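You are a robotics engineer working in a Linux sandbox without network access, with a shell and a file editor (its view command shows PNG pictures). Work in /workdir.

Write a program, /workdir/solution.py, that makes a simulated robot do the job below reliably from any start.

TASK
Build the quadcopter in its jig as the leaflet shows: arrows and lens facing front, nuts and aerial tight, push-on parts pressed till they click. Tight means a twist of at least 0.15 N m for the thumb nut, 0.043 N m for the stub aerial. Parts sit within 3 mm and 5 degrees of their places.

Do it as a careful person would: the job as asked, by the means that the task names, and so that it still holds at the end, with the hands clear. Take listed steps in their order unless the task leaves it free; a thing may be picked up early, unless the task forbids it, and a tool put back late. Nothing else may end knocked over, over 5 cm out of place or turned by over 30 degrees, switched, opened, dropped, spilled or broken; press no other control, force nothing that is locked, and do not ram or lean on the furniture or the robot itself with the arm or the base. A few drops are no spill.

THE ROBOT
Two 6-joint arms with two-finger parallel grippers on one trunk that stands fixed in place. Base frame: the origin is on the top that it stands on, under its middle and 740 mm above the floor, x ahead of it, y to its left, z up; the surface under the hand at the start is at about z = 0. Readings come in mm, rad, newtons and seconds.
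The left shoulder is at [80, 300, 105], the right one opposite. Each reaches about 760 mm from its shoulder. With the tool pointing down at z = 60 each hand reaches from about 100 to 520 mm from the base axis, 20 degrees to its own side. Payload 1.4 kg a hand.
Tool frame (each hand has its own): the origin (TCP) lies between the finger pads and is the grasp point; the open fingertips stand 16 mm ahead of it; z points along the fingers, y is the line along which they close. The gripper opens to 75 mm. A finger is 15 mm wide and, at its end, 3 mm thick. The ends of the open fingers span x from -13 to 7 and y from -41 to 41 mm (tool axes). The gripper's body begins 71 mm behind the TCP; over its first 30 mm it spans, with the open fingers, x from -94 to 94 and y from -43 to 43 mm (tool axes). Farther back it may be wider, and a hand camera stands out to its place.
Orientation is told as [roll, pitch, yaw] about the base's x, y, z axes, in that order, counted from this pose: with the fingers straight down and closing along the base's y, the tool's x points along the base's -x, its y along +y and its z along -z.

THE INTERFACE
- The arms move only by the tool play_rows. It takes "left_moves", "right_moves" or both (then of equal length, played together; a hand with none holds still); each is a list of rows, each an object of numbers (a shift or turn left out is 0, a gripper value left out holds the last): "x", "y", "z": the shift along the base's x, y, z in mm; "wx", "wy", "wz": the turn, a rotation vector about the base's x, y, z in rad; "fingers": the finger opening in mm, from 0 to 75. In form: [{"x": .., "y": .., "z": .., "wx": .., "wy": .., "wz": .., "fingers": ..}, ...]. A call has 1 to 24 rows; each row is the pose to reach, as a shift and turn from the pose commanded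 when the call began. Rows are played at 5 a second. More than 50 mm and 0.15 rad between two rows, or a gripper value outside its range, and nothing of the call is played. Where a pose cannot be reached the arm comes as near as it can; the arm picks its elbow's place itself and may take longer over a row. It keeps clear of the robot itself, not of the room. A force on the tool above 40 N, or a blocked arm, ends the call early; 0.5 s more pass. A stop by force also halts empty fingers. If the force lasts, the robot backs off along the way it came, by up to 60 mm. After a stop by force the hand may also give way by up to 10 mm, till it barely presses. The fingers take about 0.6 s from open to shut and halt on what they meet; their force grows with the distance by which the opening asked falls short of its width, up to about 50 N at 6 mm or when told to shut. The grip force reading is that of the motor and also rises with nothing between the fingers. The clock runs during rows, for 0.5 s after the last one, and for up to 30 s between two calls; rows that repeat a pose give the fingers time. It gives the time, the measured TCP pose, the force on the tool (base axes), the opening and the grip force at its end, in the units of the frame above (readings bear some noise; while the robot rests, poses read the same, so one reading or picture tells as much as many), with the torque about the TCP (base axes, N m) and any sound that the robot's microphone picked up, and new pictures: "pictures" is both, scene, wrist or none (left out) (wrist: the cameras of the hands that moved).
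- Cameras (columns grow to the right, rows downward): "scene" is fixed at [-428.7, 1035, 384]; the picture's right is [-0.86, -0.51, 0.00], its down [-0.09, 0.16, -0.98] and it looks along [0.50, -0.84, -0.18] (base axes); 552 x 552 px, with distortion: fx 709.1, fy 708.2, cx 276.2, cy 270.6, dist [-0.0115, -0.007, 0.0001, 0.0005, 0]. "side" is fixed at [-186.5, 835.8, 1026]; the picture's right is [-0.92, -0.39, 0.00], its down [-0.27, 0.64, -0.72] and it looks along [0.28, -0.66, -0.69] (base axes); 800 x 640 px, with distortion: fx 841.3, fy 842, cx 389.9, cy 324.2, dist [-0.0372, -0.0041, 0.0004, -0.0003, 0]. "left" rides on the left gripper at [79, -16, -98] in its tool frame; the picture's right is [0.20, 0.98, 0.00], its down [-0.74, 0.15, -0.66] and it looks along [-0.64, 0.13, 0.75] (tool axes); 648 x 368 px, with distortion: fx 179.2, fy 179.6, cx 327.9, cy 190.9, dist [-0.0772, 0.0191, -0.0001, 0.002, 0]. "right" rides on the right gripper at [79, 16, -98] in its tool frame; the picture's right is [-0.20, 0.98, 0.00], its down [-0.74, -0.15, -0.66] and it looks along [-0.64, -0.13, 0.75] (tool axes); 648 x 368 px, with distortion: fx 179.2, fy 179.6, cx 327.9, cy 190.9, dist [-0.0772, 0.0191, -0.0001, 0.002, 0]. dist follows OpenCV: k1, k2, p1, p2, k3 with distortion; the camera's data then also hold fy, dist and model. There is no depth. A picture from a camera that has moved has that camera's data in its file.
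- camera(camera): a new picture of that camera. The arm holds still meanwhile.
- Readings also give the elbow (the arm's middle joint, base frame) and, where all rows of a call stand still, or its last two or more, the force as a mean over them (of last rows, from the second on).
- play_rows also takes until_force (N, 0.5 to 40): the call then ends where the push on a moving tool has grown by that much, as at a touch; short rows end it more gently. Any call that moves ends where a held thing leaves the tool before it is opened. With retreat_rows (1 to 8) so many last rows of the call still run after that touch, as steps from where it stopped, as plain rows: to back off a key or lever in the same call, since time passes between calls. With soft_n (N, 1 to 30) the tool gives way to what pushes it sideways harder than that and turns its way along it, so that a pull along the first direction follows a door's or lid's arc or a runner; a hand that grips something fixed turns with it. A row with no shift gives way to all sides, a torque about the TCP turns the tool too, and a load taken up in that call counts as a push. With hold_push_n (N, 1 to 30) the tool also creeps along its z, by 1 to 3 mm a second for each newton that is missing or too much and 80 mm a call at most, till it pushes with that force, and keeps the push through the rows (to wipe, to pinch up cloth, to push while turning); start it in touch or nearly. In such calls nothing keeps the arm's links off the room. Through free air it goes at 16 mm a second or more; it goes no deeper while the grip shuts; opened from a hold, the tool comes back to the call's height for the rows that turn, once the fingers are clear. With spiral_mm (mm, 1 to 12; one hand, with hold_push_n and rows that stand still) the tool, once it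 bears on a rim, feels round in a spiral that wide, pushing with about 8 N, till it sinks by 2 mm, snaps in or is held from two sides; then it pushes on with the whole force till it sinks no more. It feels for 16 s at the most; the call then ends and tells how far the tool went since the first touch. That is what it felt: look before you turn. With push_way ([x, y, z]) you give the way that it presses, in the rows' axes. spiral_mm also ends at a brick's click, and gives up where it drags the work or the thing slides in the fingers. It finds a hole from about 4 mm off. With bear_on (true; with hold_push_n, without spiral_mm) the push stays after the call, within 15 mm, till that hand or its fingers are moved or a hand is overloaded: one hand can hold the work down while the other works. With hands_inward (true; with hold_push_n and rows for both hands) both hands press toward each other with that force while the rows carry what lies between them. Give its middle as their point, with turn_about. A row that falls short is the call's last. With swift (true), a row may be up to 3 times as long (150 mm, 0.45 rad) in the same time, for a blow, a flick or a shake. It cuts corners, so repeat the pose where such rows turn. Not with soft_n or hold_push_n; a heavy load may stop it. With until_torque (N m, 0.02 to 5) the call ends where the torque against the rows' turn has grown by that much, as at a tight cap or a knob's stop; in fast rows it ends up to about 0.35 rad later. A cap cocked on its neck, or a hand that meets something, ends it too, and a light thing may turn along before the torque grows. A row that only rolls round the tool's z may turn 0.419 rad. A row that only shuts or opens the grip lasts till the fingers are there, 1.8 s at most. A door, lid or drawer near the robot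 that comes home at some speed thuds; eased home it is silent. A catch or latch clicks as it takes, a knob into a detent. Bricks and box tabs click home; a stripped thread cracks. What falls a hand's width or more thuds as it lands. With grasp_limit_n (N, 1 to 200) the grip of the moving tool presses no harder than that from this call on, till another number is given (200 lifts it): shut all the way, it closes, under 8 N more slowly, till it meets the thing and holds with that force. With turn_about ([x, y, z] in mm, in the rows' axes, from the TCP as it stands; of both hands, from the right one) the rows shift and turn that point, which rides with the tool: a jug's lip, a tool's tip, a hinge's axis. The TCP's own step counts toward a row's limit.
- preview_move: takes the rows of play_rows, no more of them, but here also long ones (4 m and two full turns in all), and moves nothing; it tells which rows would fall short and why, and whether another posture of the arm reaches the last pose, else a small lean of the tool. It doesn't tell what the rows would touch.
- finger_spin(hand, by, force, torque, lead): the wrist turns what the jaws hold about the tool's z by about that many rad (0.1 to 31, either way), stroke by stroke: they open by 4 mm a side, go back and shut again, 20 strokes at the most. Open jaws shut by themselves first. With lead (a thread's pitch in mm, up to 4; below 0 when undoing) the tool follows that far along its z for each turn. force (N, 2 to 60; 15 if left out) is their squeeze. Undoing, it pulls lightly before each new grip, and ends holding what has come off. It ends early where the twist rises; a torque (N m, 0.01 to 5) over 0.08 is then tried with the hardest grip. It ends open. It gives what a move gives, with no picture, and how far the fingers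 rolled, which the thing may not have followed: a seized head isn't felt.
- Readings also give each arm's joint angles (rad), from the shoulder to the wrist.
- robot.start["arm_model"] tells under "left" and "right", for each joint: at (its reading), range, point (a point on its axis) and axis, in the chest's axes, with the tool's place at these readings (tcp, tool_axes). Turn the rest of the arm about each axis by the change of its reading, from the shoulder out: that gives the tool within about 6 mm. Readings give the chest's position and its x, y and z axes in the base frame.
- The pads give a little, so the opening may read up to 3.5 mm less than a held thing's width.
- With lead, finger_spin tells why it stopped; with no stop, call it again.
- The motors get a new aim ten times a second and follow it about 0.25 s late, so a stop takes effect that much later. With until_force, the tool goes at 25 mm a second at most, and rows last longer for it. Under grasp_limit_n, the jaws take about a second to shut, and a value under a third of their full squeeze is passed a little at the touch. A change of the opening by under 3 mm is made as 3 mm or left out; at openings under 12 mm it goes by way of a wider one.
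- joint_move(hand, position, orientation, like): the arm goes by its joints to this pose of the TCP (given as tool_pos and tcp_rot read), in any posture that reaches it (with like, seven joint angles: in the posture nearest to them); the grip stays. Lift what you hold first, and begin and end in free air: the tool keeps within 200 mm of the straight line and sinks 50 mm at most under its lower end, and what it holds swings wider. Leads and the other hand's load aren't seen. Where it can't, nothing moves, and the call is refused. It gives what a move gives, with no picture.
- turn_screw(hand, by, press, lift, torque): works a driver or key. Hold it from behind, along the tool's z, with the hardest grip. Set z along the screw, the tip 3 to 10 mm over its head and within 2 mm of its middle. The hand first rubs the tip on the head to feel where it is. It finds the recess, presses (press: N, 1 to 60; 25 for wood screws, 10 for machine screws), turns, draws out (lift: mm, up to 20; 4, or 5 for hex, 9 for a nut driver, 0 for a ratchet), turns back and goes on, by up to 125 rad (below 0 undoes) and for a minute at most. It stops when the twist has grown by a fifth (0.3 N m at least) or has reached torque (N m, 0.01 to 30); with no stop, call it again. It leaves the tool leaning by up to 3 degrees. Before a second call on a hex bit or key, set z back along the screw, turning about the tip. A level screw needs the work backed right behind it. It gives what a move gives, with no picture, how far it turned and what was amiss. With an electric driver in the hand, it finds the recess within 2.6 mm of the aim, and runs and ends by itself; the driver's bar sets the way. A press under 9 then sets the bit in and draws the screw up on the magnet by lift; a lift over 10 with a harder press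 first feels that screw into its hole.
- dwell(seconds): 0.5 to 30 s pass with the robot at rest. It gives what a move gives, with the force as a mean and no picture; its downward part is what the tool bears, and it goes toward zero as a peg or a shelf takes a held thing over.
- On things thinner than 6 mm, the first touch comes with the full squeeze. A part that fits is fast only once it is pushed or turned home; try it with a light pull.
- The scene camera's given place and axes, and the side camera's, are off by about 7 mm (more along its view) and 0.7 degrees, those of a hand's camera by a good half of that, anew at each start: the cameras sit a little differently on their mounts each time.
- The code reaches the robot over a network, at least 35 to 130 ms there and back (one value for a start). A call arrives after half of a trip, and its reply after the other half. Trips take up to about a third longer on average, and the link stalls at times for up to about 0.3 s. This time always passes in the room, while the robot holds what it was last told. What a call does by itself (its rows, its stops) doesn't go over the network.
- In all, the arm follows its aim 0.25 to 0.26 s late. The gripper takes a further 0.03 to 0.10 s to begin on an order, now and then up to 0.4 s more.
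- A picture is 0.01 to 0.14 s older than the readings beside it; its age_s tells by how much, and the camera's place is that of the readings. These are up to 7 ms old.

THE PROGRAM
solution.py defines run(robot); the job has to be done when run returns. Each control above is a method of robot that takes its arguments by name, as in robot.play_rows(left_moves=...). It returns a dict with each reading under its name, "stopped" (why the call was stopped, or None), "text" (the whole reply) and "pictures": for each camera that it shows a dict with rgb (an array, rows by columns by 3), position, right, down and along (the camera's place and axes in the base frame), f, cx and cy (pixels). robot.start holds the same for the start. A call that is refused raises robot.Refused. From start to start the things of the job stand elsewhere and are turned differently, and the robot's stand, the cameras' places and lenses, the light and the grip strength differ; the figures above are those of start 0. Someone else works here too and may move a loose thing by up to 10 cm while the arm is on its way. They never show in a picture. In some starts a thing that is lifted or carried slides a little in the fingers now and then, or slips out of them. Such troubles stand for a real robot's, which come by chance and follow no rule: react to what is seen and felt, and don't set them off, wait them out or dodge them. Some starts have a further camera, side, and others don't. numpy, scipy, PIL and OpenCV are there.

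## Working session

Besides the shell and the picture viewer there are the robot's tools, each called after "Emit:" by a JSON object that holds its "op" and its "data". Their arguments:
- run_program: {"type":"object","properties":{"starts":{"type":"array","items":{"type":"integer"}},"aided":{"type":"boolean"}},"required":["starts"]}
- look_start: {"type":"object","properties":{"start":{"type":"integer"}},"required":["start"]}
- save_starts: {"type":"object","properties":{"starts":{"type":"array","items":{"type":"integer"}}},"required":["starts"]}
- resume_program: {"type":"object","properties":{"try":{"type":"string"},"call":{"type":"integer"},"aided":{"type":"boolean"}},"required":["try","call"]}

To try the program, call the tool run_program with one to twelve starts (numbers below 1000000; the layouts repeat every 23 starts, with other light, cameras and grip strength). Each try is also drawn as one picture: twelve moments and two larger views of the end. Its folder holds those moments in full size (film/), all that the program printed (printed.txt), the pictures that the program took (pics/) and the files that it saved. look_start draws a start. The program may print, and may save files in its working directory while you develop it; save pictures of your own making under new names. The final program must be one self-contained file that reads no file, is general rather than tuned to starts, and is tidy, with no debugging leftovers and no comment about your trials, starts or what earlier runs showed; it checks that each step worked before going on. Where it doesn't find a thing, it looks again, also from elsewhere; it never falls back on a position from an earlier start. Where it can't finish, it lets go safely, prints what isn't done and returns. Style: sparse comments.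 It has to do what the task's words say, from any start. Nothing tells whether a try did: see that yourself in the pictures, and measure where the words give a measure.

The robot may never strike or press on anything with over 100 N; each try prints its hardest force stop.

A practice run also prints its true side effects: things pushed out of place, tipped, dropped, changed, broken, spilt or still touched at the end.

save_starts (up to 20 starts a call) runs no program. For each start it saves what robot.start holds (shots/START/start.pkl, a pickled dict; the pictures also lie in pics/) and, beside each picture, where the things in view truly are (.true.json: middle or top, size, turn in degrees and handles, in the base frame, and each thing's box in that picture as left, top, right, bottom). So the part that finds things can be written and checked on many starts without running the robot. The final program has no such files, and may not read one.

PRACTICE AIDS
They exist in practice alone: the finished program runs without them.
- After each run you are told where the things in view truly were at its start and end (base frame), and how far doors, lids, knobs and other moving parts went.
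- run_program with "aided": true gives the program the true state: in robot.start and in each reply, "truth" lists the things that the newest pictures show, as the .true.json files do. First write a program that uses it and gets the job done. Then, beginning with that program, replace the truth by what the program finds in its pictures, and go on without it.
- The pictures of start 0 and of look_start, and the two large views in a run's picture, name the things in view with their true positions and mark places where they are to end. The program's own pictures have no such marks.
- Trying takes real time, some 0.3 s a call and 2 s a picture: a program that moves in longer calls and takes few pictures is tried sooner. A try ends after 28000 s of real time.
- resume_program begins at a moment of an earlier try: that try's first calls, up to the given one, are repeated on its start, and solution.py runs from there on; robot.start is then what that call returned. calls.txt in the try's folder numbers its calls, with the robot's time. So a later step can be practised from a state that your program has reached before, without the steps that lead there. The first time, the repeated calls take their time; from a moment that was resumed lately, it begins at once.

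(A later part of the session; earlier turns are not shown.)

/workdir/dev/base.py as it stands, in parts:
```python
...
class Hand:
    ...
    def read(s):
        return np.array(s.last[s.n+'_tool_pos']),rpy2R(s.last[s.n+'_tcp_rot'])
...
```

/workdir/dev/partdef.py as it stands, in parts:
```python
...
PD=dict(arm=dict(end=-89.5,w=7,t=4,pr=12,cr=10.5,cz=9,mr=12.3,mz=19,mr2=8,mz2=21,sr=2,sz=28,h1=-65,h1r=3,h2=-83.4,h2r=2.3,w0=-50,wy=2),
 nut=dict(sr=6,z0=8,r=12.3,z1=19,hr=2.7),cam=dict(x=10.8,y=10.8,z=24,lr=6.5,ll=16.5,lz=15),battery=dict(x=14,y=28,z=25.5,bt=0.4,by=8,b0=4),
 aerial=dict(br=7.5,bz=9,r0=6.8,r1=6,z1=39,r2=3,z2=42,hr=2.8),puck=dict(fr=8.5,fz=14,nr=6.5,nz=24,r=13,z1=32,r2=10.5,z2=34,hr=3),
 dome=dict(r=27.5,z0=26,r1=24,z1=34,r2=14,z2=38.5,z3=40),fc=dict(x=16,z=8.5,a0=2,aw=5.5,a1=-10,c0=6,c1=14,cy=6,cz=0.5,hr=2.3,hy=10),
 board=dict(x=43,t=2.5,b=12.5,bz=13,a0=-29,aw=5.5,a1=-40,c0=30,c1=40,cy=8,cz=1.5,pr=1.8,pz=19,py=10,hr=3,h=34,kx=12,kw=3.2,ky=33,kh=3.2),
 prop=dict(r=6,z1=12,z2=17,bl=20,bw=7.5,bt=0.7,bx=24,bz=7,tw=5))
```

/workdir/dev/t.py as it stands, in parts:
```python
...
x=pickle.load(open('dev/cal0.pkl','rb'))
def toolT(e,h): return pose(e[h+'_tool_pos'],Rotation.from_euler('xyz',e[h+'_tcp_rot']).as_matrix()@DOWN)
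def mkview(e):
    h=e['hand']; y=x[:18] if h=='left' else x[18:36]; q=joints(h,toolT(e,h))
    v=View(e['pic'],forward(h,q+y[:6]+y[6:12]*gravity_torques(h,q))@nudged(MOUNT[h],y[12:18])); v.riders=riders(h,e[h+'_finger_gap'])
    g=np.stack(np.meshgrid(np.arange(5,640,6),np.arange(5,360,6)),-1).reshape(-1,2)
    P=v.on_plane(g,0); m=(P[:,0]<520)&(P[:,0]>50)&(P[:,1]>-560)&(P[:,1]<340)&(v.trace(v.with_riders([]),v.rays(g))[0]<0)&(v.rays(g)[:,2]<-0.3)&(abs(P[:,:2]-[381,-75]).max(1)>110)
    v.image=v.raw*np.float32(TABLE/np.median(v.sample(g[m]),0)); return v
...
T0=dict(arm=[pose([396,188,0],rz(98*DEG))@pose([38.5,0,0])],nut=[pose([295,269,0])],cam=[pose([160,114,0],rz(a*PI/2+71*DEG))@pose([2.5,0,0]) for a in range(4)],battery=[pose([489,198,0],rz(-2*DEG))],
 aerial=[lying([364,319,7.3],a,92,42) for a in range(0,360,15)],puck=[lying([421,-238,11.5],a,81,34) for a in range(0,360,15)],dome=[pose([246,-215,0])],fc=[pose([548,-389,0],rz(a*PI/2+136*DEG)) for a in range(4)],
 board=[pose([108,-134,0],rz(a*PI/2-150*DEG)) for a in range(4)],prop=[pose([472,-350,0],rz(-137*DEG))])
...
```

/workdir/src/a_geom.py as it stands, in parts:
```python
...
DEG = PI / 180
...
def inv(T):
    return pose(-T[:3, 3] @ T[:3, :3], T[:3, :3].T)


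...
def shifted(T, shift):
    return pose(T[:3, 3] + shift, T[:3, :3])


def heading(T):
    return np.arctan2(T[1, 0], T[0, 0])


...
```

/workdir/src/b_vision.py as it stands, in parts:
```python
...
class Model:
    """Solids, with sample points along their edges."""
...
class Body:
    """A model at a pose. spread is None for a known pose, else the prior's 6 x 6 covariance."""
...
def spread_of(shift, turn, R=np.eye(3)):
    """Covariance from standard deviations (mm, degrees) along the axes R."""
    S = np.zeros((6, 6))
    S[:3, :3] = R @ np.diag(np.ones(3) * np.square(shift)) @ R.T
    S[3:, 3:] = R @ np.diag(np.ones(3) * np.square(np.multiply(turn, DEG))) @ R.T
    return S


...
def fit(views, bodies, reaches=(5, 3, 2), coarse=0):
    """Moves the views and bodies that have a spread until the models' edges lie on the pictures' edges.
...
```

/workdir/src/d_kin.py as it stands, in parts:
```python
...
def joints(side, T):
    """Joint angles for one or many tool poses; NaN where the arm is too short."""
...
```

```bash
cd /workdir; cat dev/t.py dev/e1.py dev/m.py; ls start0/pics shots/1 shots/1/pics; cat shots/0/pics/000_side.true.json | head -80
```

```text
for f in ['src/a_geom.py','src/b_vision.py','src/d_kin.py','dev/tools.py','dev/jigdef.py','dev/partdef.py']: exec(open(f).read())
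x=pickle.load(open('dev/cal0.pkl','rb'))
def toolT(e,h): return pose(e[h+'_tool_pos'],Rotation.from_euler('xyz',e[h+'_tcp_rot']).as_matrix()@DOWN)
def mkview(e):
    h=e['hand']; y=x[:18] if h=='left' else x[18:36]; q=joints(h,toolT(e,h))
    v=View(e['pic'],forward(h,q+y[:6]+y[6:12]*gravity_torques(h,q))@nudged(MOUNT[h],y[12:18])); v.riders=riders(h,e[h+'_finger_gap'])
    g=np.stack(np.meshgrid(np.arange(5,640,6),np.arange(5,360,6)),-1).reshape(-1,2)
    P=v.on_plane(g,0); m=(P[:,0]<520)&(P[:,0]>50)&(P[:,1]>-560)&(P[:,1]<340)&(v.trace(v.with_riders([]),v.rays(g))[0]<0)&(v.rays(g)[:,2]<-0.3)&(abs(P[:,:2]-[381,-75]).max(1)>110)
    v.image=v.raw*np.float32(TABLE/np.median(v.sample(g[m]),0)); return v
L=pickle.load(open('runs/006_start0/log.pkl','rb'))
def lying(c,yaw,tilt,h): R=rz(yaw*DEG)@ry(tilt*DEG); return pose(np.array(c)-R[:,2]*h/2,R)
T0=dict(arm=[pose([396,188,0],rz(98*DEG))@pose([38.5,0,0])],nut=[pose([295,269,0])],cam=[pose([160,114,0],rz(a*PI/2+71*DEG))@pose([2.5,0,0]) for a in range(4)],battery=[pose([489,198,0],rz(-2*DEG))],
 aerial=[lying([364,319,7.3],a,92,42) for a in range(0,360,15)],puck=[lying([421,-238,11.5],a,81,34) for a in range(0,360,15)],dome=[pose([246,-215,0])],fc=[pose([548,-389,0],rz(a*PI/2+136*DEG)) for a in range(4)],
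 board=[pose([108,-134,0],rz(a*PI/2-150*DEG)) for a in range(4)],prop=[pose([472,-350,0],rz(-137*DEG))])
FIX=dict(arm=['h1'],nut=['z1'],cam=['z'],battery=['y'],aerial=['z2'],puck=['z2'],dome=['r'],fc=['x'],board=['h'],prop=[])
ims=[];out={}
for name in sys.argv[1:] or PD:
    mk=globals()['mk_'+name]; D=dict(PD[name]); M=Model(mk(D),1.0)
    views=[mkview(e) for e in L if e['tag']==name]; V0=[v.T for v in views]
    best=None
    for T in T0[name]:
        b=Body(M,T,spread_of((10,10,0.3 if name not in('aerial','puck') else 2),(0.1,0.1,5) if name not in('aerial','puck') else 5))
        for v,t in zip(views,V0): v.T=t; v.spread=None
        fit(views,[b],(6,4,3),coarse=22)
        if best is None or b.support>best.support: best=b
    b=best
    for v in views: v.spread=spread_of(0.7,0.15)
    print('==',name,'%.2f'%b.support,b.T[:3,3],heading(b.T)/DEG,np.arccos(b.T[2,2])/DEG)
    g=[(views,[b])]
    fit_dims(mk,D,[k for k in D if k not in FIX[name]],g,reach=3,rounds=3,sig=2,verbose=False) if 0 else None
    fit_dims(mk,D,[k for k in D if k not in FIX[name]],g,reach=2.5,rounds=7,sig=1.5,verbose=False)
    print('support %.2f'%b.support,b.T[:3,3],np.arccos(b.T[2,2])/DEG); colours(g); out[name]=D
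    es=fit(views,[b],(2,))
    for k in (1,2):
        im=draw(views[k],es[k],3,pad=8); s=310/max(im.shape[:2]); ims.append(cv2.resize(im,None,fx=s,fy=s,interpolation=cv2.INTER_AREA))
montage(ims,5)
LOG=[]
def snap(H,tag,r):
    p=r['pictures'][H.n]
    LOG.append(dict(tag=tag,hand=H.n,pic=p,**{k:v for k,v in r.items() if k.startswith(('left_','right_'))}))
def orbit(G,c,tag,n,rng,zmin=50):
    c=np.array(c,float)
    a0=np.arctan2(*(c-BASE[G.n])[1::-1])
    ys=np.linspace(-1.9,1.9,n)+a0
    if abs(R2rpy(G.R)[2]-ys[0])>abs(R2rpy(G.R)[2]-ys[-1]): ys=ys[::-1]
    for i,yaw in enumerate(ys):
        for k in range(600):
            pt=rng.uniform(0.45,0.75) if i%2 else rng.uniform(-0.3,0.15); ro=rng.uniform(-0.3,0.3)
            R=Rz(yaw)@Ry(-pt)@Rx(ro)@DOWN
            d=R@np.array([-0.64+0.74*0.62,rng.uniform(-0.3,0.3),0.75+0.66*0.62]); d/=np.linalg.norm(d)
            cp=c-d*(75+k*0.15)
            p=cp-R@[79,0,-98]
            pts=p+np.array([[0,45,16],[0,-45,16],[-94,65,-43],[-94,-65,-43],[96,0,-90],[-140,0,-165],[0,70,-45],[0,-70,-45]])@R.T
            lf=np.where((pts[:,1]>-330)&(pts[:,1]<140),(pts-[537,0,0])@[-0.847,0,0.531],99)
            if pts[:,2].min()>zmin and lf.min()>25 and pts[:,1].min()>-560 and np.hypot(pts[:,0],pts[:,1]).min()>90 and margin(G.n,p,R)>0.08 and min(margin(G.n,G.p+(p-G.p)*s,rv(logR(R@G.R.T)*s)@G.R) for s in np.linspace(0.1,1,8))>0.03: break
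        else:
            print('none',G.n,tag,round(yaw,1)); continue
        r=G.go(p,R,hold=2,pictures='wrist'); snap(G,tag,r)
def run(robot):
    L=Hand(robot,'left');H=Hand(robot,'right')
    M=[]
    H.go([350,-150,100],DOWN,hold=3)
    for ax in range(3):
        for s in [1]*8+[-1]*16+[1]*8:
            p=H.p.copy(); p[ax]+=s
            r=H.go(p); M.append((ax,H.p.copy(),r['right_tool_pos'],r['right_tcp_rot'],r['right_force'],r['time_s']))
    for i in range(3):
        r=robot.dwell(seconds=3); M.append((3,H.p.copy(),r['right_tool_pos'],r['right_tcp_rot'],r['right_force'],r['time_s']))
    pickle.dump(M,open('steps.pkl','wb'))
    rng=np.random.default_rng(1)
    for tag,c in [('puck',[421,-238,12]),('prop',[472,-350,9]),('fc',[548,-389,5]),('dome',[246,-215,25]),('board',[108,-134,10])]:
        H.go([H.p[0],H.p[1],max(H.p[2],95)])
        orbit(H,c,tag,7,rng,60 if tag in('dome','board') else 45)
        H.go([330,-300,100],Ry(-0.1)@DOWN)
    for tag,c in [('aerial',[364,319,7]),('battery',[489,198,13]),('arm',[396,188,10]),('nut',[295,269,10]),('cam',[160,114,12])]:
        orbit(L,c,tag,7,rng,55)
        L.go([330,280,110],Ry(-0.1)@DOWN)
    pickle.dump(LOG,open('log.pkl','wb'))
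import sys,glob,cv2,numpy as np
# montage: m.py out cols scale crop(x0,y0,x1,y1|-) files...
out,cols,sc,crop=sys.argv[1],int(sys.argv[2]),float(sys.argv[3]),sys.argv[4]
ims=[]
for f in sys.argv[5:]:
    im=cv2.imread(f)
    if crop!='-':
        x0,y0,x1,y1=map(int,crop.split(',')); im=im[y0:y1,x0:x1]
    im=cv2.resize(im,None,fx=sc,fy=sc,interpolation=cv2.INTER_CUBIC if sc>1 else cv2.INTER_AREA)
    cv2.putText(im,f.split('/')[-1][:-4],(4,14),0,0.45,(0,255,255),1); ims.append(im)
h=max(i.shape[0] for i in ims); w=max(i.shape[1] for i in ims)
rows=(len(ims)+cols-1)//cols
W=np.zeros((rows*h,cols*w,3),np.uint8)
for i,im in enumerate(ims): W[i//cols*h:i//cols*h+im.shape[0],i%cols*w:i%cols*w+im.shape[1]]=im
cv2.imwrite('/workdir/pics/'+out+'.png',W)
shots/1:
pics
start.pkl

shots/1/pics:
000_left.json
000_left.png
000_left.true.json
000_right.json
000_right.png
000_right.true.json
000_scene.json
000_scene.png
000_scene.true.json
000_side.json
000_side.png
000_side.true.json

start0/pics:
000_left.json
000_left.png
000_right.json
000_right.png
000_scene.json
000_scene.png
000_side.json
000_side.png
{"time_s": 0.0, "things": [{"name": "motor arm", "centre": [304.0, 113.0, 14.0], "size": [102.0, 25.0, 28.0], "yaw": -177.0, "tilt": 0, "foot_top_z": [0.0, 28.0]}, {"name": "motor arm", "centre": [166.0, 13.0, 14.0], "size": [102.0, 25.0, 28.0], "yaw": -161.0, "tilt": 0, "foot_top_z": [0.0, 28.0], "box": [355, 384, 419, 403]}, {"name": "motor arm", "centre": [453.0, 48.0, 14.0], "size": [102.0, 25.0, 28.0], "yaw": 169.0, "tilt": 0, "foot_top_z": [0.0, 28.0]}, {"name": "motor arm", "centre": [396.0, 188.0, 14.0], "size": [102.0, 25.0, 28.0], "yaw": 98.0, "tilt": 0, "foot_top_z": [0.0, 28.0], "box": [187, 404, 225, 456]}, {"name": "power board", "centre": [108.0, -134.0, 10.0], "size":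 [86.0, 86.0, 19.0], "yaw": -150.0, "tilt": 0, "foot_top_z": [0.0, 19.0], "box": [424, 326, 482, 366]}, {"name": "small battery", "centre": [489.0, 198.0, 13.0], "size": [56.0, 29.0, 26.0], "yaw": 88.0, "tilt": 0, "foot_top_z": [0.0, 26.0], "box": [135, 401, 162, 432]}, {"name": "thumb nut", "centre": [342.0, 157.0, 10.0], "size": [25.0, 25.0, 19.0], "yaw": -91.0, "tilt": 0, "foot_top_z": [0.0, 19.0], "box": [239, 413, 255, 430]}, {"name": "thumb nut", "centre": [250.0, 210.0, 10.0], "size": [25.0, 25.0, 19.0], "yaw": -90.0, "tilt": 0, "foot_top_z": [0.0, 19.0], "box": [274, 457, 292, 476]}, {"name": "thumb nut", "centre": [295.0, 269.0, 10.0], "size": [25.0, 25.0, 19.0], "yaw": -129.0, "tilt": 0, "foot_top_z": [0.0, 19.0], "box": [227, 477, 246, 497]}, {"name": "thumb nut", "centre": [238.0, 267.0, 10.0], "size": [25.0, 25.0, 19.0], "yaw": -121.0, "tilt": 0, "foot_top_z": [0.0, 19.0], "box": [263, 489, 281, 508]}, {"name": "flight controller", "centre": [548.0, -389.0, 5.0], "size": [32.0, 32.0, 9.0], "yaw": 136.0, "tilt": 0, "foot_top_z": [0.0, 9.0], "box": [284, 195, 304, 211]}, {"name": "dome cover", "centre": [246.0, -215.0, 20.0], "size": [55.0, 55.0, 40.0], "yaw": -71.0, "tilt": 0, "foot_top_z": [0.0, 40.0], "box": [381, 274, 412, 307]}, {"name": "nose camera", "centre": [160.0, 114.0, 12.0], "size": [22.0, 27.0, 24.0], "yaw": 71.0, "tilt": 0, "foot_top_z": [0.0, 24.0], "box": [356, 428, 376, 451]}, {"name": "stub aerial", "centre": [364.0, 319.0, 7.0], "size": [15.0, 15.0, 42.0], "yaw": -75.0, "tilt": 92, "foot_top_z": [-1.0, 15.0], "box": [168, 486, 186, 516]}, {"name": "positioning puck", "centre": [421.0, -238.0, 12.0], "size": [26.0, 26.0, 34.0], "yaw": -117.0, "tilt": 81, "foot_top_z": [-4.0, 27.0], "box": [305, 252, 326, 268]}, {"name": "teal propeller", "centre":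 [472.0, -350.0, 9.0], "size": [88.0, 15.0, 17.0], "yaw": -137.0, "tilt": 0, "foot_top_z": [0.0, 17.0], "box": [297, 217, 339, 228]}]}
```

View /workdir/start0/pics/000_side.png

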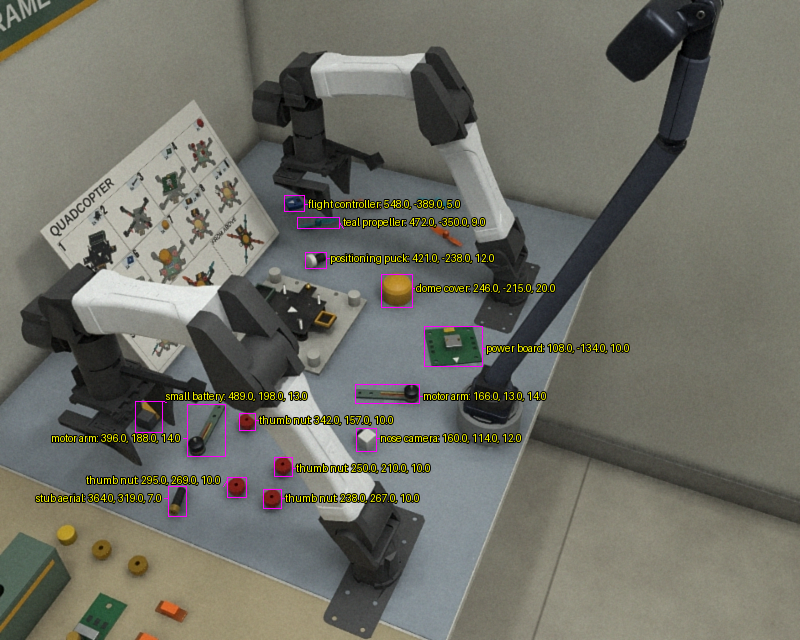

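```bash
cd /workdir; ls -la pics | head -40; cat dev/lf.py; ls runs/003_start0 runs/003_start0/pics runs/004_start0/pics | head -80
```

```text
total 12624
drwxr-xr-x 3 agent agent    4096 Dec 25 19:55 .
drwxr-xr-x 8 agent agent    4096 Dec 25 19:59 ..
-rw-r--r-- 1 agent agent 1587992 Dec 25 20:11 a.png
-rw-r--r-- 1 agent agent 1933375 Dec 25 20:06 b.png
drwxr-xr-x 2 agent agent    4096 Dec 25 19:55 d
-rw-r--r-- 1 agent agent 1354422 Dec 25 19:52 lf1.png
-rw-r--r-- 1 agent agent 1480657 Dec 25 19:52 lf2.png
-rw-r--r-- 1 agent agent 1448247 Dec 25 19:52 lf3.png
-rw-r--r-- 1 agent agent 1334761 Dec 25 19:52 lf4.png
-rw-r--r-- 1 agent agent 1212027 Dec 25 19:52 lf5.png
-rw-r--r-- 1 agent agent 1004978 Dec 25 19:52 lf6.png
-rw-r--r-- 1 agent agent  672015 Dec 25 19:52 lf7.png
-rw-r--r-- 1 agent agent  866938 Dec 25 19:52 lf8.png
exec(open('dev/base.py').read())
import glob
n=np.array([-0.847,0,0.531]); u=np.array([0.531,0,0.847]); o=np.array([537,0,0.])
fs=sorted(glob.glob('runs/004_start0/pics/*right.png'))[1:9]
S=3.6
ys=np.arange(130,-320,-1/S); hs=np.arange(300,-10,-1/S)
P=o+hs[:,None,None]*u+ys[None,:,None]*np.array([0,1,0])
outs=[]
for f in fs:
    c=loadcam(f[:-4]); uv=c.proj(P.reshape(-1,3)).reshape(*P.shape[:2],2).astype(np.float32)
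    outs.append(cv2.remap(c.rgb,uv[...,0],uv[...,1],cv2.INTER_CUBIC)[:,:,::-1])
    cv2.imwrite('pics/lf%d.png'%len(outs),outs[-1])
runs/003_start0:
calls.txt
film
film.png
pics
printed.txt
solution.py

runs/003_start0/pics:
000_left.json
000_left.png
000_right.json
000_right.png
000_scene.json
000_scene.png
000_side.json
000_side.png
001_left.json
001_left.png
002_left.json
002_left.png
003_left.json
003_left.png
004_left.json
004_left.png
005_left.json
005_left.png
007_left.json
007_left.png
008_left.json
008_left.png

runs/004_start0/pics:
000_left.json
000_left.png
000_right.json
000_right.png
000_scene.json
000_scene.png
000_side.json
000_side.png
002_right.json
002_right.png
003_right.json
003_right.png
004_right.json
004_right.png
006_right.json
006_right.png
007_right.json
007_right.png
008_right.json
008_right.png
009_right.json
009_right.png
011_right.json
011_right.png
015_right.json
015_right.png
016_right.json
016_right.png
017_right.json
017_right.png
019_right.json
019_right.png
```

View /workdir/pics/lf2.png

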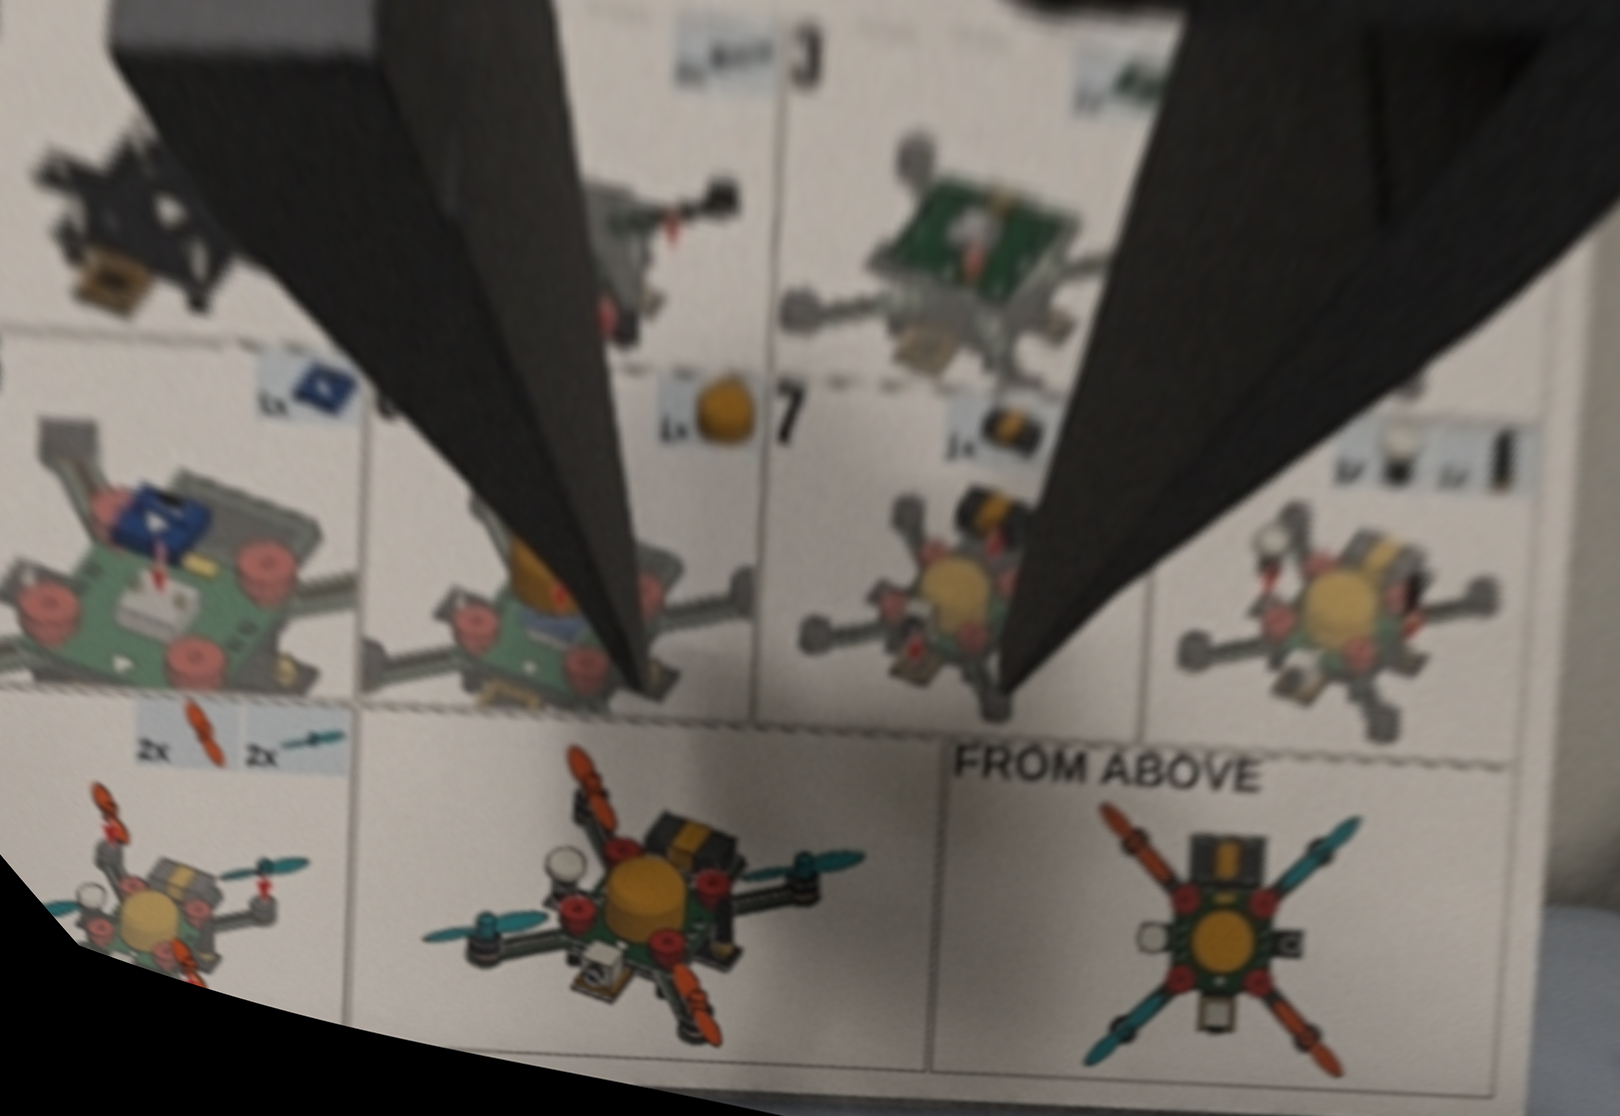

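View /workdir/pics/a.png

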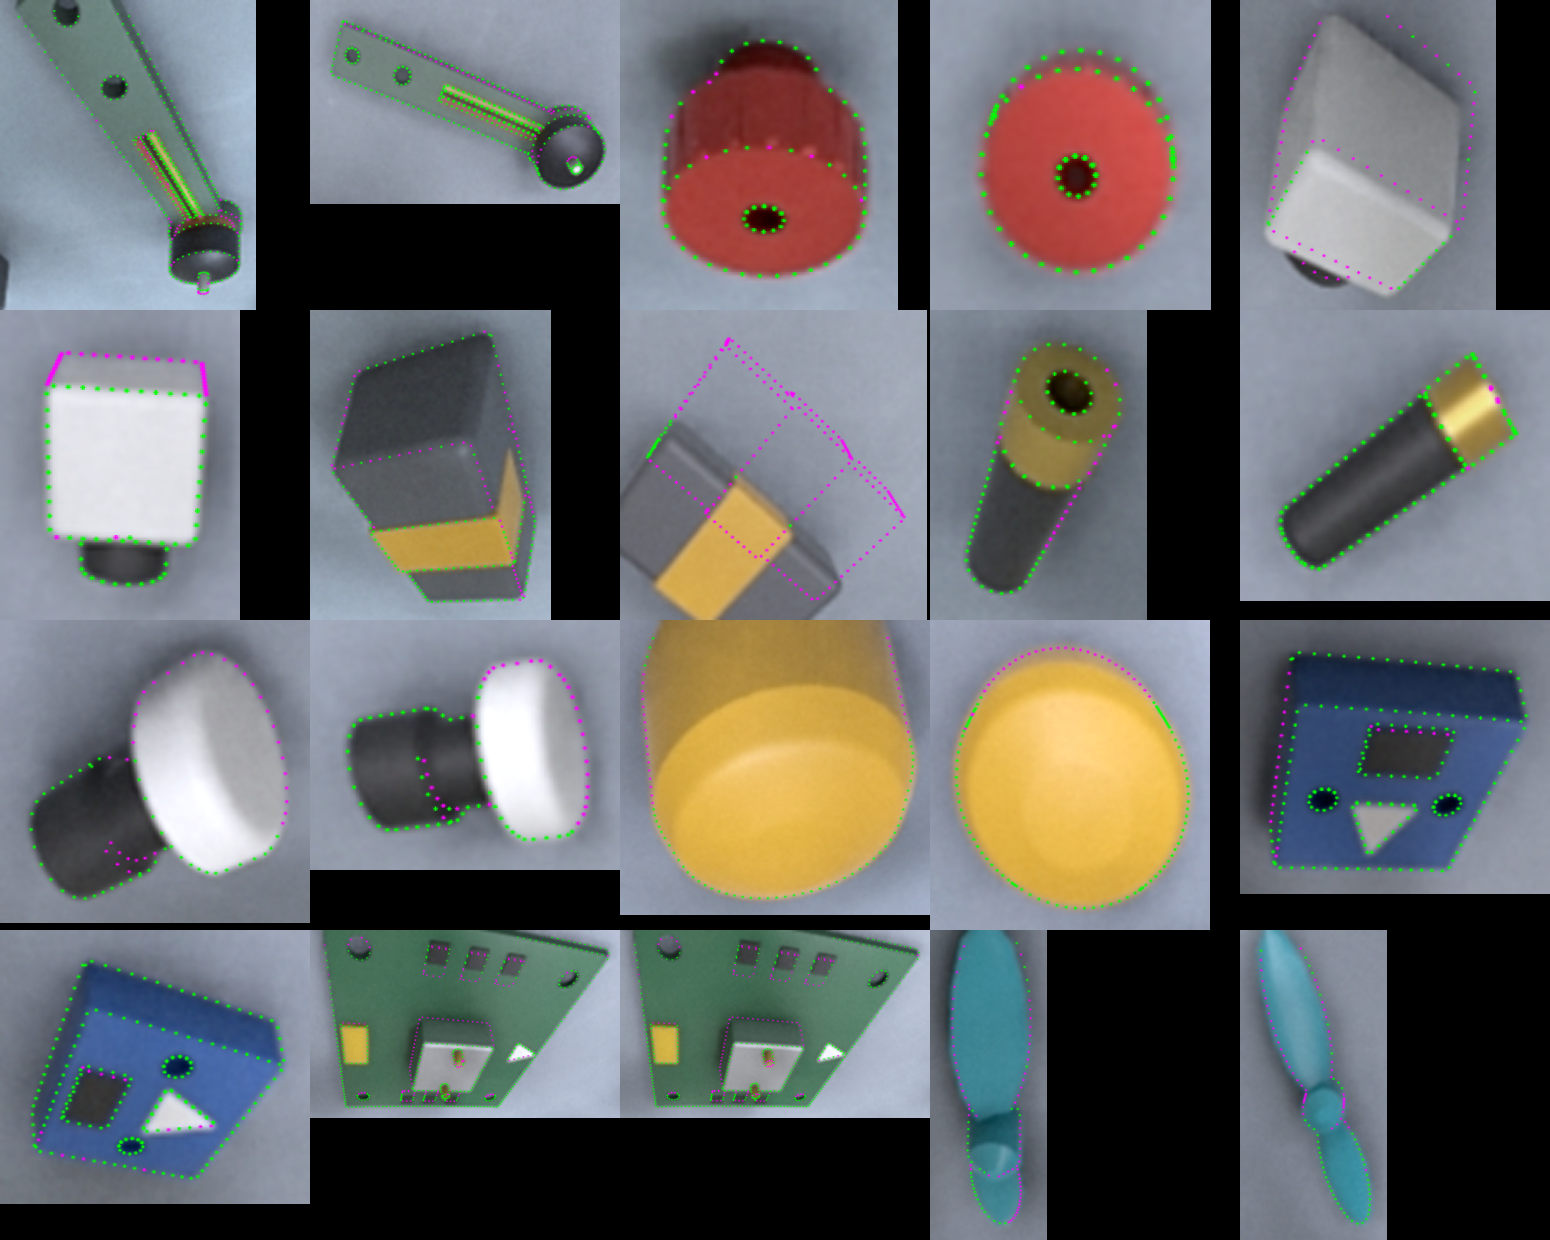

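```bash
cd /workdir; cat > /tmp/q.py <<'E'
exec(open('dev/t.py').read().split('FIX=')[0])
for name in ['battery','cam']:
    mk=globals()['mk_'+name]; D=dict(PD[name]); M=Model(mk(D),1.0)
    for e in L:
        if e['tag']!=name: continue
        v=mkview(e); best=None
        for T in T0[name]:
            b=Body(M,T,spread_of((15,15,0.1),(0.1,0.1,5))); fit([v],[b],(6,4,3),coarse=35)
            if best is None or b.support>best.support: best=b
        print(name,best.T[:3,3],'%.1f %.2f'%(heading(best.T)/DEG,best.support),e['pic'].get('age_s'),np.array(e['left_joint angles']),e['left_force'])
print(e['pic'].keys())
for s in range(26):
    t=json.load(open(f'shots/{s}/pics/000_scene.true.json'))['things']
    print(s,sorted(set(x['foot_top_z'][0] for x in t)),end=' | ')
E
python3 /tmp/q.py; tail -30 runs/006_start0/printed.txt; head -20 runs/006_start0/calls.txt
```

```text
battery [483.11 206.21   0.  ] 2.1 0.24 0.113 [0.07 0.72 0.   1.02 1.41 1.71 1.74] [-1.0, 0.5, -0.6]
battery [479.86 204.71  -0.01] -1.2 0.35 0.112 [0.34 0.46 0.   1.57 0.7  2.22 1.15] [0.2, -1.3, 0.5]
battery [499.3  207.2    0.01] -0.6 0.54 0.107 [0.12 0.99 0.   0.53 1.4  1.4  0.52] [-3.3, 0.5, -1.7]
battery [468.53 212.62  -0.01] 3.7 0.16 0.096 [ 0.21  0.34  0.    1.79  0.3   1.51 -0.01] [1.0, 0.3, -0.8]
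battery [478.59 212.42  -0.02] -3.6 0.36 0.099 [ 0.14  0.63  0.    1.25  1.04  0.91 -1.28] [0.0, -0.8, -0.2]
battery [479.5  208.61  -0.01] -1.2 0.46 0.098 [ 0.41  0.74  0.    0.99  1.41  1.45 -1.72] [-1.5, 1.0, -0.1]
cam [149.46 116.88  -0.01] 162.1 0.57 0.106 [ 0.74 -0.33  0.    2.28  1.13  1.7   1.56] [1.4, 0.5, 0.1]
cam [151.72 114.75   0.  ] 162.1 0.46 0.094 [ 1.28 -0.33  0.    2.37  1.03  2.29  1.46] [-0.1, 0.4, -0.3]
cam [148.85 117.05  -0.01] 162.1 0.58 0.116 [ 0.91 -0.03  0.    2.04  1.01  1.6   0.46] [0.6, -0.2, 0.5]
cam [150.17 112.91   0.  ] 163.0 0.43 0.102 [ 1.07 -0.65  0.    2.6   0.47  1.64  0.  ] [-0.2, -0.5, -0.3]
cam [148.14 117.65  -0.  ] 161.6 0.57 0.121 [ 1.21  0.17  0.    1.85  1.12  1.59 -0.5 ] [0.9, 0.1, -0.4]
cam [148.22 116.26  -0.  ] 159.7 0.52 0.096 [ 0.87 -0.33  0.    2.37  1.04  0.86 -1.45] [0.7, -0.1, -0.3]
dict_keys(['position', 'right', 'down', 'along', 'f', 'cx', 'cy', 'fy', 'dist', 'model', 'age_s', 'rgb'])
0 [-4.0, -1.0, 0.0] | 1 [-4.0, 0.0] | 2 [-4.0, 0.0] | 3 [-4.0, -1.0, 0.0] | 4 [-4.0, 0.0] | 5 [-4.0, -1.0, 0.0] | 6 [-4.0, -1.0, 0.0] | 7 [-4.0, -1.0, 0.0] | 8 [-4.0, -1.0, 0.0] | 9 [-4.0, 0.0] | 10 [-4.0, 0.0] | 11 [-4.0, -1.0, 0.0] | 12 [-4.0, 0.0] | 13 [-4.0, 0.0] | 14 [-4.0, 0.0] | 15 [-4.0, 0.0] | 16 [-4.0, -1.0, 0.0] | 17 [-4.0, 0.0] | 18 [-8.0, -1.0, 0.0] | 19 [-4.0, 0.0] | 20 [-4.0, 0.0] | 21 [-4.0, 0.0] | 22 [-4.0, 0.0] | 23 [-4.0, -1.0, 0.0] | 24 [-4.0, 0.0] | 25 [-4.0, 0.0] | right_joint angles: [1.356, -0.939, 0.0, 2.655, 0.728, 1.833, 0.384]
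right_elbow: [19.0, -489.1, 260.8]
right hand out of reach, approached as far as the arm can: row 1 (row 1: the arm would meet the robot's body; short by 5.0 mm and 0.14 rad)
right joints allow a turn about the tool's z of: [1.745, 0.0]
chest position: [-0.0, 0.0, 105.0]
chest axes: [[1.0, 0.0, 0.0], [0.0, 1.0, 0.0], [0.0, 0.0, 1.0]]
none right board 3.2
STOP time_s: 190.6
left_tool_pos: [398.5, 297.1, 109.8]
left_tcp_rot: [-0.004, 0.014, 0.0]
left_force: [-0.1, 0.1, 0.0]
left_torque: [-0.05, 0.02, -0.02]
left_finger_gap: 74.9
left_finger_force: 0.2
left_joint angles: [0.007, 0.445, 0.0, 1.34, 1.37, 1.566, 0.007]
left_elbow: [193.9, 299.0, 342.9]
right_tool_pos: [314.1, -253.8, 93.6]
right_tcp_rot: [-0.585, -0.565, -0.674]
right_force: [-0.8, -1.3, -0.8]
right_torque: [0.05, 0.02, 0.04]
right_finger_gap: 74.9
right_finger_force: 0.0
right_joint angles: [0.463, 0.305, 0.0, 1.726, 1.529, 2.262, 1.464]
right_elbow: [149.1, -256.0, 357.1]
right hand out of reach, approached as far as the arm can: row 15 (row 15: joint 4 at its end (1 is at the shoulder); short by 8.0 mm and 0.07 rad)
right joints allow a turn about the tool's z of: [0.524, -3.665]
chest position: [-0.0, 0.0, 105.0]
chest axes: [[1.0, 0.0, 0.0], [0.0, 1.0, 0.0], [0.0, 0.0, 1.0]]
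none left battery -0.9
none left cam -3.0
1 2.0 s play_rows
2 2.9 s play_rows
3 3.7 s play_rows
4 4.5 s play_rows
5 5.3 s play_rows
6 6.2 s play_rows
7 7.0 s play_rows
8 7.8 s play_rows
9 8.7 s play_rows
10 9.5 s play_rows
11 10.3 s play_rows
12 11.1 s play_rows
13 12.1 s play_rows
14 12.9 s play_rows
15 13.7 s play_rows
16 14.5 s play_rows
17 15.4 s play_rows
18 16.2 s play_rows
19 17.0 s play_rows
20 17.8 s play_rows
```

```bash
cd /workdir; cat dev/t2.py; cat > /tmp/q.py <<'E'
import pickle
L=pickle.load(open('runs/005_start0/log.pkl','rb'))
print([(e['tag'],e['hand']) for e in L])
T=pickle.load(open('dev/jigT2.pkl','rb')); print(type(T),[type(t) for t in T]); print(T[0] if isinstance(T[0],dict) else T[1])
E
python3 /tmp/q.py
```

```text
for f in ['src/a_geom.py','src/b_vision.py','dev/tools.py','dev/jigdef.py','dev/kin0.py']: exec(open(f).read())
from scipy.optimize import least_squares
L=[e for e in pickle.load(open('runs/005_start0/log.pkl','rb')) if e['tag']=='jig']
for h in ['left','right']:
    Cs=[inv(pose(e[h+'_tool_pos'],Rotation.from_euler('xyz',e[h+'_tcp_rot']).as_matrix()@DOWN))@View(e['pic']).told for e in L if e['hand']==h]
    print(np.mean([c[:3,3] for c in Cs],0),np.std([c[:3,3] for c in Cs],0),Rotation.from_matrix([c[:3,:3] for c in Cs]).mean().as_rotvec().round(4).tolist())
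D,Ts=pickle.load(open('dev/jigT2.pkl','rb'))
data=[]
for e,T in zip(L,Ts):
    if e['hand']!='right': continue
    q=ik('right',View(e['pic']).told@inv(mount('right'))); data.append((q,torques('right',q),T))
def res(x,pr):
    r=[]
    for q,tau,T in data:
        C=nudged(pose(BASE['right']),x[18:24])@pose(-BASE['right'])@chain('right',q+x[:6]+x[6:12]*tau)[0]@nudged(mount('right'),x[12:18])
        d=gap_between(T,C); r+=list(d[:3]/0.3)+list(d[3:]/DEG/0.1)
    return np.r_[r,x/pr]
for name,pr in [('off+mount+base',[0.05]*6+[1e-6]*6+[4]*3+[0.01]*3+[10,10,4,1e-5,1e-5,0.05]),('off+flex+mount+base',[0.05]*6+[0.02]*6+[4]*3+[0.01]*3+[10,10,4,1e-5,1e-5,0.05]),('all',[0.05]*6+[0.02]*6+[4]*3+[0.03]*3+[10,10,10,0.02,0.02,0.05])]:
    pr=np.array(pr); s=least_squares(res,np.zeros(24),args=(pr,),x_scale=pr); x=s.x
    r=s.fun[:-24].reshape(-1,6)*[.3,.3,.3,.1,.1,.1]; sd=np.sqrt(np.diag(np.linalg.inv(s.jac.T@s.jac)))
    print(name,'rms',r.std(0)); print(' off',x[:6]/DEG,sd[:6]/DEG,'\n flex',x[6:12]/DEG,sd[6:12]/DEG,'\n mount',x[12:15],x[15:18]/DEG,sd[12:15],'base',x[18:21],x[21:]/DEG)
print(np.c_[r,[d[1] for d in data]])
[('grip', 'right'), ('grip', 'right'), ('grip', 'right'), ('grip', 'right'), ('fing', 'left'), ('fing', 'right'), ('fing', 'left'), ('fing', 'right'), ('fing', 'left'), ('fing', 'right'), ('fing', 'left'), ('fing', 'right'), ('fing', 'left'), ('fing', 'right'), ('jig', 'right'), ('jig', 'right'), ('jig', 'right'), ('jig', 'right'), ('jig', 'right'), ('jig', 'right'), ('jig', 'right'), ('jig', 'right'), ('jig', 'right'), ('jig', 'right'), ('jig', 'right'), ('jig', 'right'), ('jig', 'right'), ('jig', 'right'), ('jig', 'right'), ('jig', 'right'), ('jig', 'right'), ('jig', 'right'), ('jig', 'right'), ('jig', 'right'), ('jig', 'right'), ('jig', 'right'), ('jig', 'right'),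 ('jig', 'right'), ('jig', 'right'), ('jig', 'right'), ('jig', 'left'), ('jig', 'left'), ('jig', 'left'), ('jig', 'left'), ('jig', 'left'), ('jig', 'left'), ('jig', 'left'), ('jig', 'left'), ('jig', 'left'), ('jig', 'left'), ('jig', 'left'), ('jig', 'left'), ('jig', 'left')]
<class 'tuple'> [<class 'dict'>, <class 'list'>]
{'bx': 97.42725018814613, 'by': 97.4360106922826, 'b0': 5.116620636035942, 'bz': 6, 'post': 80, 'postr': 10.751017666883635, 'postz': 28.027008714810528, 'px': 43.68279589612566, 'pz0': 24.48122374680215, 'pz': 28.13279008652189, 'stud': 34.035652897687626, 'studr': 2.2610608791272035, 'studz': 48.81952563493571, 'pin': 20.973984616301735, 'pinr': 1.456501561093546, 'pinz': 32.73996058967766, 'ar0': 6.938883685903641, 'ar1': -9.53569045953884, 'arw': 7.71945916094477, 'cx0': -76.41889072235048, 'cx1': -49.45867814516865, 'cy': 14.44358705993087, 'cw': 3.0014952558371952, 'cz': 33.218464108431725, 'ctx': -77.64306460061816, 'cty': 15.78536929056728, 'tx0': 50.706197085498545, 'tx1': 87.47486768905242, 'ty': 31.68002112427034, 'tw': 2.888207499191656, 'tz': 35.917057714489104, 'ttx': 89.62396988110261, 'tty': 32.29913422529499, 'ax': 60.028937249277114, 'aw': 11.771658036737687, 'ae': 69.64836604991945, 'ahex': 4.615429647587606, 'ahz': 34.51047899277269, 'asr': 2.7361080272216576, 'asz': 40.213918969573406, 'gx': 60.02224849089406, 'gr': 2.8805647861862527, 'gz': 38.06360543308613, 'bolty': 87, 'boltx': 42, 'boltr': 3.8, 'foot': 34.05539368009471, 'footr': 9.984008735629455, 'footz': 9.989127599511175, 'legr': 5.383980589245979, 'cz0': 25.33261177670683, 'cz1': 28.904702977665035, 'tz0': 28.061009558583244, 'tz1': 24.684468476468453, 'az0': 25.161488452554874, 'az1': 27.967705837625793, 'gz0': 25.198598221820703, 'gz1': 27.86387023792831}
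```

```bash
cd /workdir; cat > dev/ba.py <<'E'
exec(open('dev/t.py').read().split('FIX=')[0])
from scipy.optimize import least_squares
PD['cam'].update(x=9.8,ll=16.8,lz=15.8,lr=6.7); PD['arm'].update(w=8.1,mr=11.7); PD['battery'].update(by=8.8)
obs=[]
for name in ['battery','cam','arm','nut','dome','fc','board','prop']:
    mk=globals()['mk_'+name]; M=Model(mk(PD[name]),1.0)
    for e in L:
        if e['tag']!=name: continue
        v=mkview(e); best=None
        for T in T0[name]:
          for dz in (-12,-6,0,6,12):
            b=Body(M,shifted(T,[0,0,dz]),spread_of((15,15,3),(0.5,0.5,5))); fit([v],[b],(6,4,3),coarse=35)
            if best is None or b.support>best.support: best=b
        b=Body(M,best.T,spread_of((15,15,15),(1,1,5))); fit([v],[b],(3,2,2))
        h=e['hand']; q=joints(h,toolT(e,h))
        print(name,b.T[:3,3],'%.1f %.2f'%(heading(b.T)/DEG,b.support),q)
        if b.support>0.4: obs.append((name,h,q,inv(v.T)@b.T))
pickle.dump(obs,open('/tmp/obs.pkl','wb'))
E
time python3 dev/ba.py
```

```text
battery [475.74 211.32 -12.18] -1.2 0.56 [-0.07  0.72  1.02  1.41  1.44 -1.74]
battery [481.79 211.05  -3.79] -0.5 0.62 [-0.34  0.46  1.57  0.7   0.92 -1.15]
battery [498.58 207.2    4.7 ] -0.8 0.77 [-0.12  0.98  0.54  1.39  1.74 -0.52]
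battery [478.11 207.98  -9.4 ] -1.0 0.78 [-0.21  0.34  1.79  0.3   1.63  0.01]
battery [478.77 205.83  -5.82] -0.6 0.71 [-0.14  0.63  1.25  1.05  2.23  1.28]
battery [478.4  208.64  -3.4 ] -0.9 0.60 [-0.41  0.74  0.99  1.41  1.69  1.72]
cam [148.73 117.07  -0.32] 162.0 0.77 [-0.75 -0.33  2.28  1.13  1.44 -1.56]
cam [147.68 114.42   3.3 ] 160.8 0.56 [-1.28 -0.33  2.37  1.03  0.86 -1.45]
cam [148.13 117.25  -0.74] 162.1 0.75 [-0.91 -0.03  2.03  1.01  1.54 -0.46]
cam [147.09 117.59   3.67] 161.6 0.62 [-1.07 -0.65  2.6   0.47  1.5  -0.  ]
cam [147.34 117.91  -0.25] 161.7 0.74 [-1.21  0.17  1.85  1.12  1.56  0.5 ]
cam [147.94 117.37   0.57] 160.6 0.68 [-0.87 -0.33  2.37  1.04  2.28  1.45]
arm [379.77 234.16  -2.55] 98.9 0.60 [-0.09  0.2   1.8   1.14  1.5  -1.67]
arm [381.9  234.8   -1.37] 99.2 0.82 [-0.47  0.33  1.71  0.95  0.86 -1.36]
arm [379.29 234.94  -2.36] 99.4 0.77 [-0.24  0.51  1.35  1.12  1.58 -0.55]
arm [381.02 234.42  -1.07] 99.6 0.73 [-0.25  0.06  2.09  0.35  1.6   0.05]
arm [378.28 234.76   0.44] 98.9 0.77 [-0.39  0.53  1.33  1.19  1.7   0.56]
arm [379.18 233.17  -2.17] 98.6 0.41 [-0.16  0.37  1.65  1.1   2.31  1.45]
arm [381.39 235.46   1.89] 99.0 0.68 [-0.58  0.29  1.7   1.15  1.6   1.63]
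nut [284.78 276.39   1.68] 0.4 0.78 [ 0.16 -0.07  2.08  1.11  1.43 -1.61]
nut [284.25 274.26   2.19] 0.2 0.76 [-0.36 -0.09  2.19  1.1   0.82 -1.56]
nut [282.51 276.5    0.38] 0.4 0.88 [ 0.06  0.01  2.    0.97  1.57 -0.43]
nut [281.89 275.4    2.66] -0.1 0.76 [-0.17 -0.5   2.55  0.36  1.52 -0.03]
nut [281.93 276.15   1.  ] 0.1 0.83 [-0.25  0.1   1.91  1.06  1.68  0.5 ]
nut [282.42 278.79   0.91] -0.2 0.67 [ 0.06 -0.09  2.17  0.97  2.26  1.43]
nut [283.97 277.27   2.96] -0.1 0.81 [-0.52 -0.27  2.26  1.13  1.61  1.5 ]
dome [ 245.1  -215.5    -2.97] 0.4 0.59 [ 0.04 -0.35  2.28  1.17  1.67  1.51]
dome [ 246.48 -213.98   -0.72] -1.0 0.52 [ 0.6  -0.37  2.39  0.99  2.29  1.38]
dome [ 246.22 -214.28   -2.74] 0.3 0.59 [ 0.21 -0.09  2.08  0.96  1.43  0.41]
dome [ 245.5  -213.25   -1.31] 3.1 0.65 [ 0.58 -0.59  2.57  0.45  1.7   0.12]
dome [ 245.9  -211.11   -3.44] -0.1 0.52 [ 0.53 -0.03  2.01  1.06  1.45 -0.52]
dome [ 245.21 -213.24   -1.42] -0.1 0.48 [ 0.25 -0.29  2.32  1.06  0.86 -1.44]
dome [ 245.61 -211.81   -1.43] 0.3 0.62 [ 0.82 -0.47  2.35  1.04  1.49 -1.48]
fc [ 552.19 -381.75   -1.83] -132.4 0.68 [-0.06  0.65  1.17  1.2   1.42 -1.76]
fc [ 551.67 -380.41   -2.6 ] -132.7 0.73 [-0.28  1.    0.66  1.31  0.85 -1.31]
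fc [ 552.18 -380.24   -1.99] -132.6 0.78 [-0.19  0.59  1.44  0.44  1.51 -0.02]
fc [ 551.68 -381.42   -1.79] -132.3 0.81 [-0.08  0.87  0.89  1.23  2.31  1.32]
fc [ 550.87 -382.11   -2.62] -132.4 0.57 [-0.32  0.84  0.87  1.42  1.7   1.75]
board [ 105.   -133.47    2.2 ] -58.3 0.56 [ 1.64 -0.54  2.48  1.15  2.3   1.57]
board [ 104.85 -134.71    1.96] -58.8 0.53 [ 1.36 -0.94  2.65  0.73  1.83  0.38]
board [ 105.12 -135.27    1.33] -58.8 0.54 [ 1.35 -0.94  2.65  0.73  1.83  0.38]
prop [ 475.08 -345.2    -2.87] -135.6 0.31 [ 0.04  0.38  1.61  1.17  1.44 -1.74]
prop [ 473.88 -345.62   -3.71] -135.7 0.30 [-0.19  0.37  1.71  0.81  0.9  -1.23]
prop [ 474.79 -343.68   -4.6 ] -135.8 0.36 [-0.02  0.82  0.89  1.27  1.62 -0.53]
prop [ 475.39 -344.61   -1.99] -141.1 0.34 [-0.1   0.27  1.93  0.2   1.56  0.01]
prop [ 474.65 -344.38   -4.9 ] -135.7 0.40 [-0.26  0.7   1.1   1.11  1.4   0.49]
prop [ 475.75 -340.08   -1.77] -135.0 0.30 [-0.04  0.5   1.5   0.9   2.22  1.24]
prop [ 474.03 -346.06   -7.57] -137.0 0.50 [-0.29  0.49  1.45  1.23  1.7   1.73]
real	1m0.507s
user	1m28.540s
sys	0m6.502s
```

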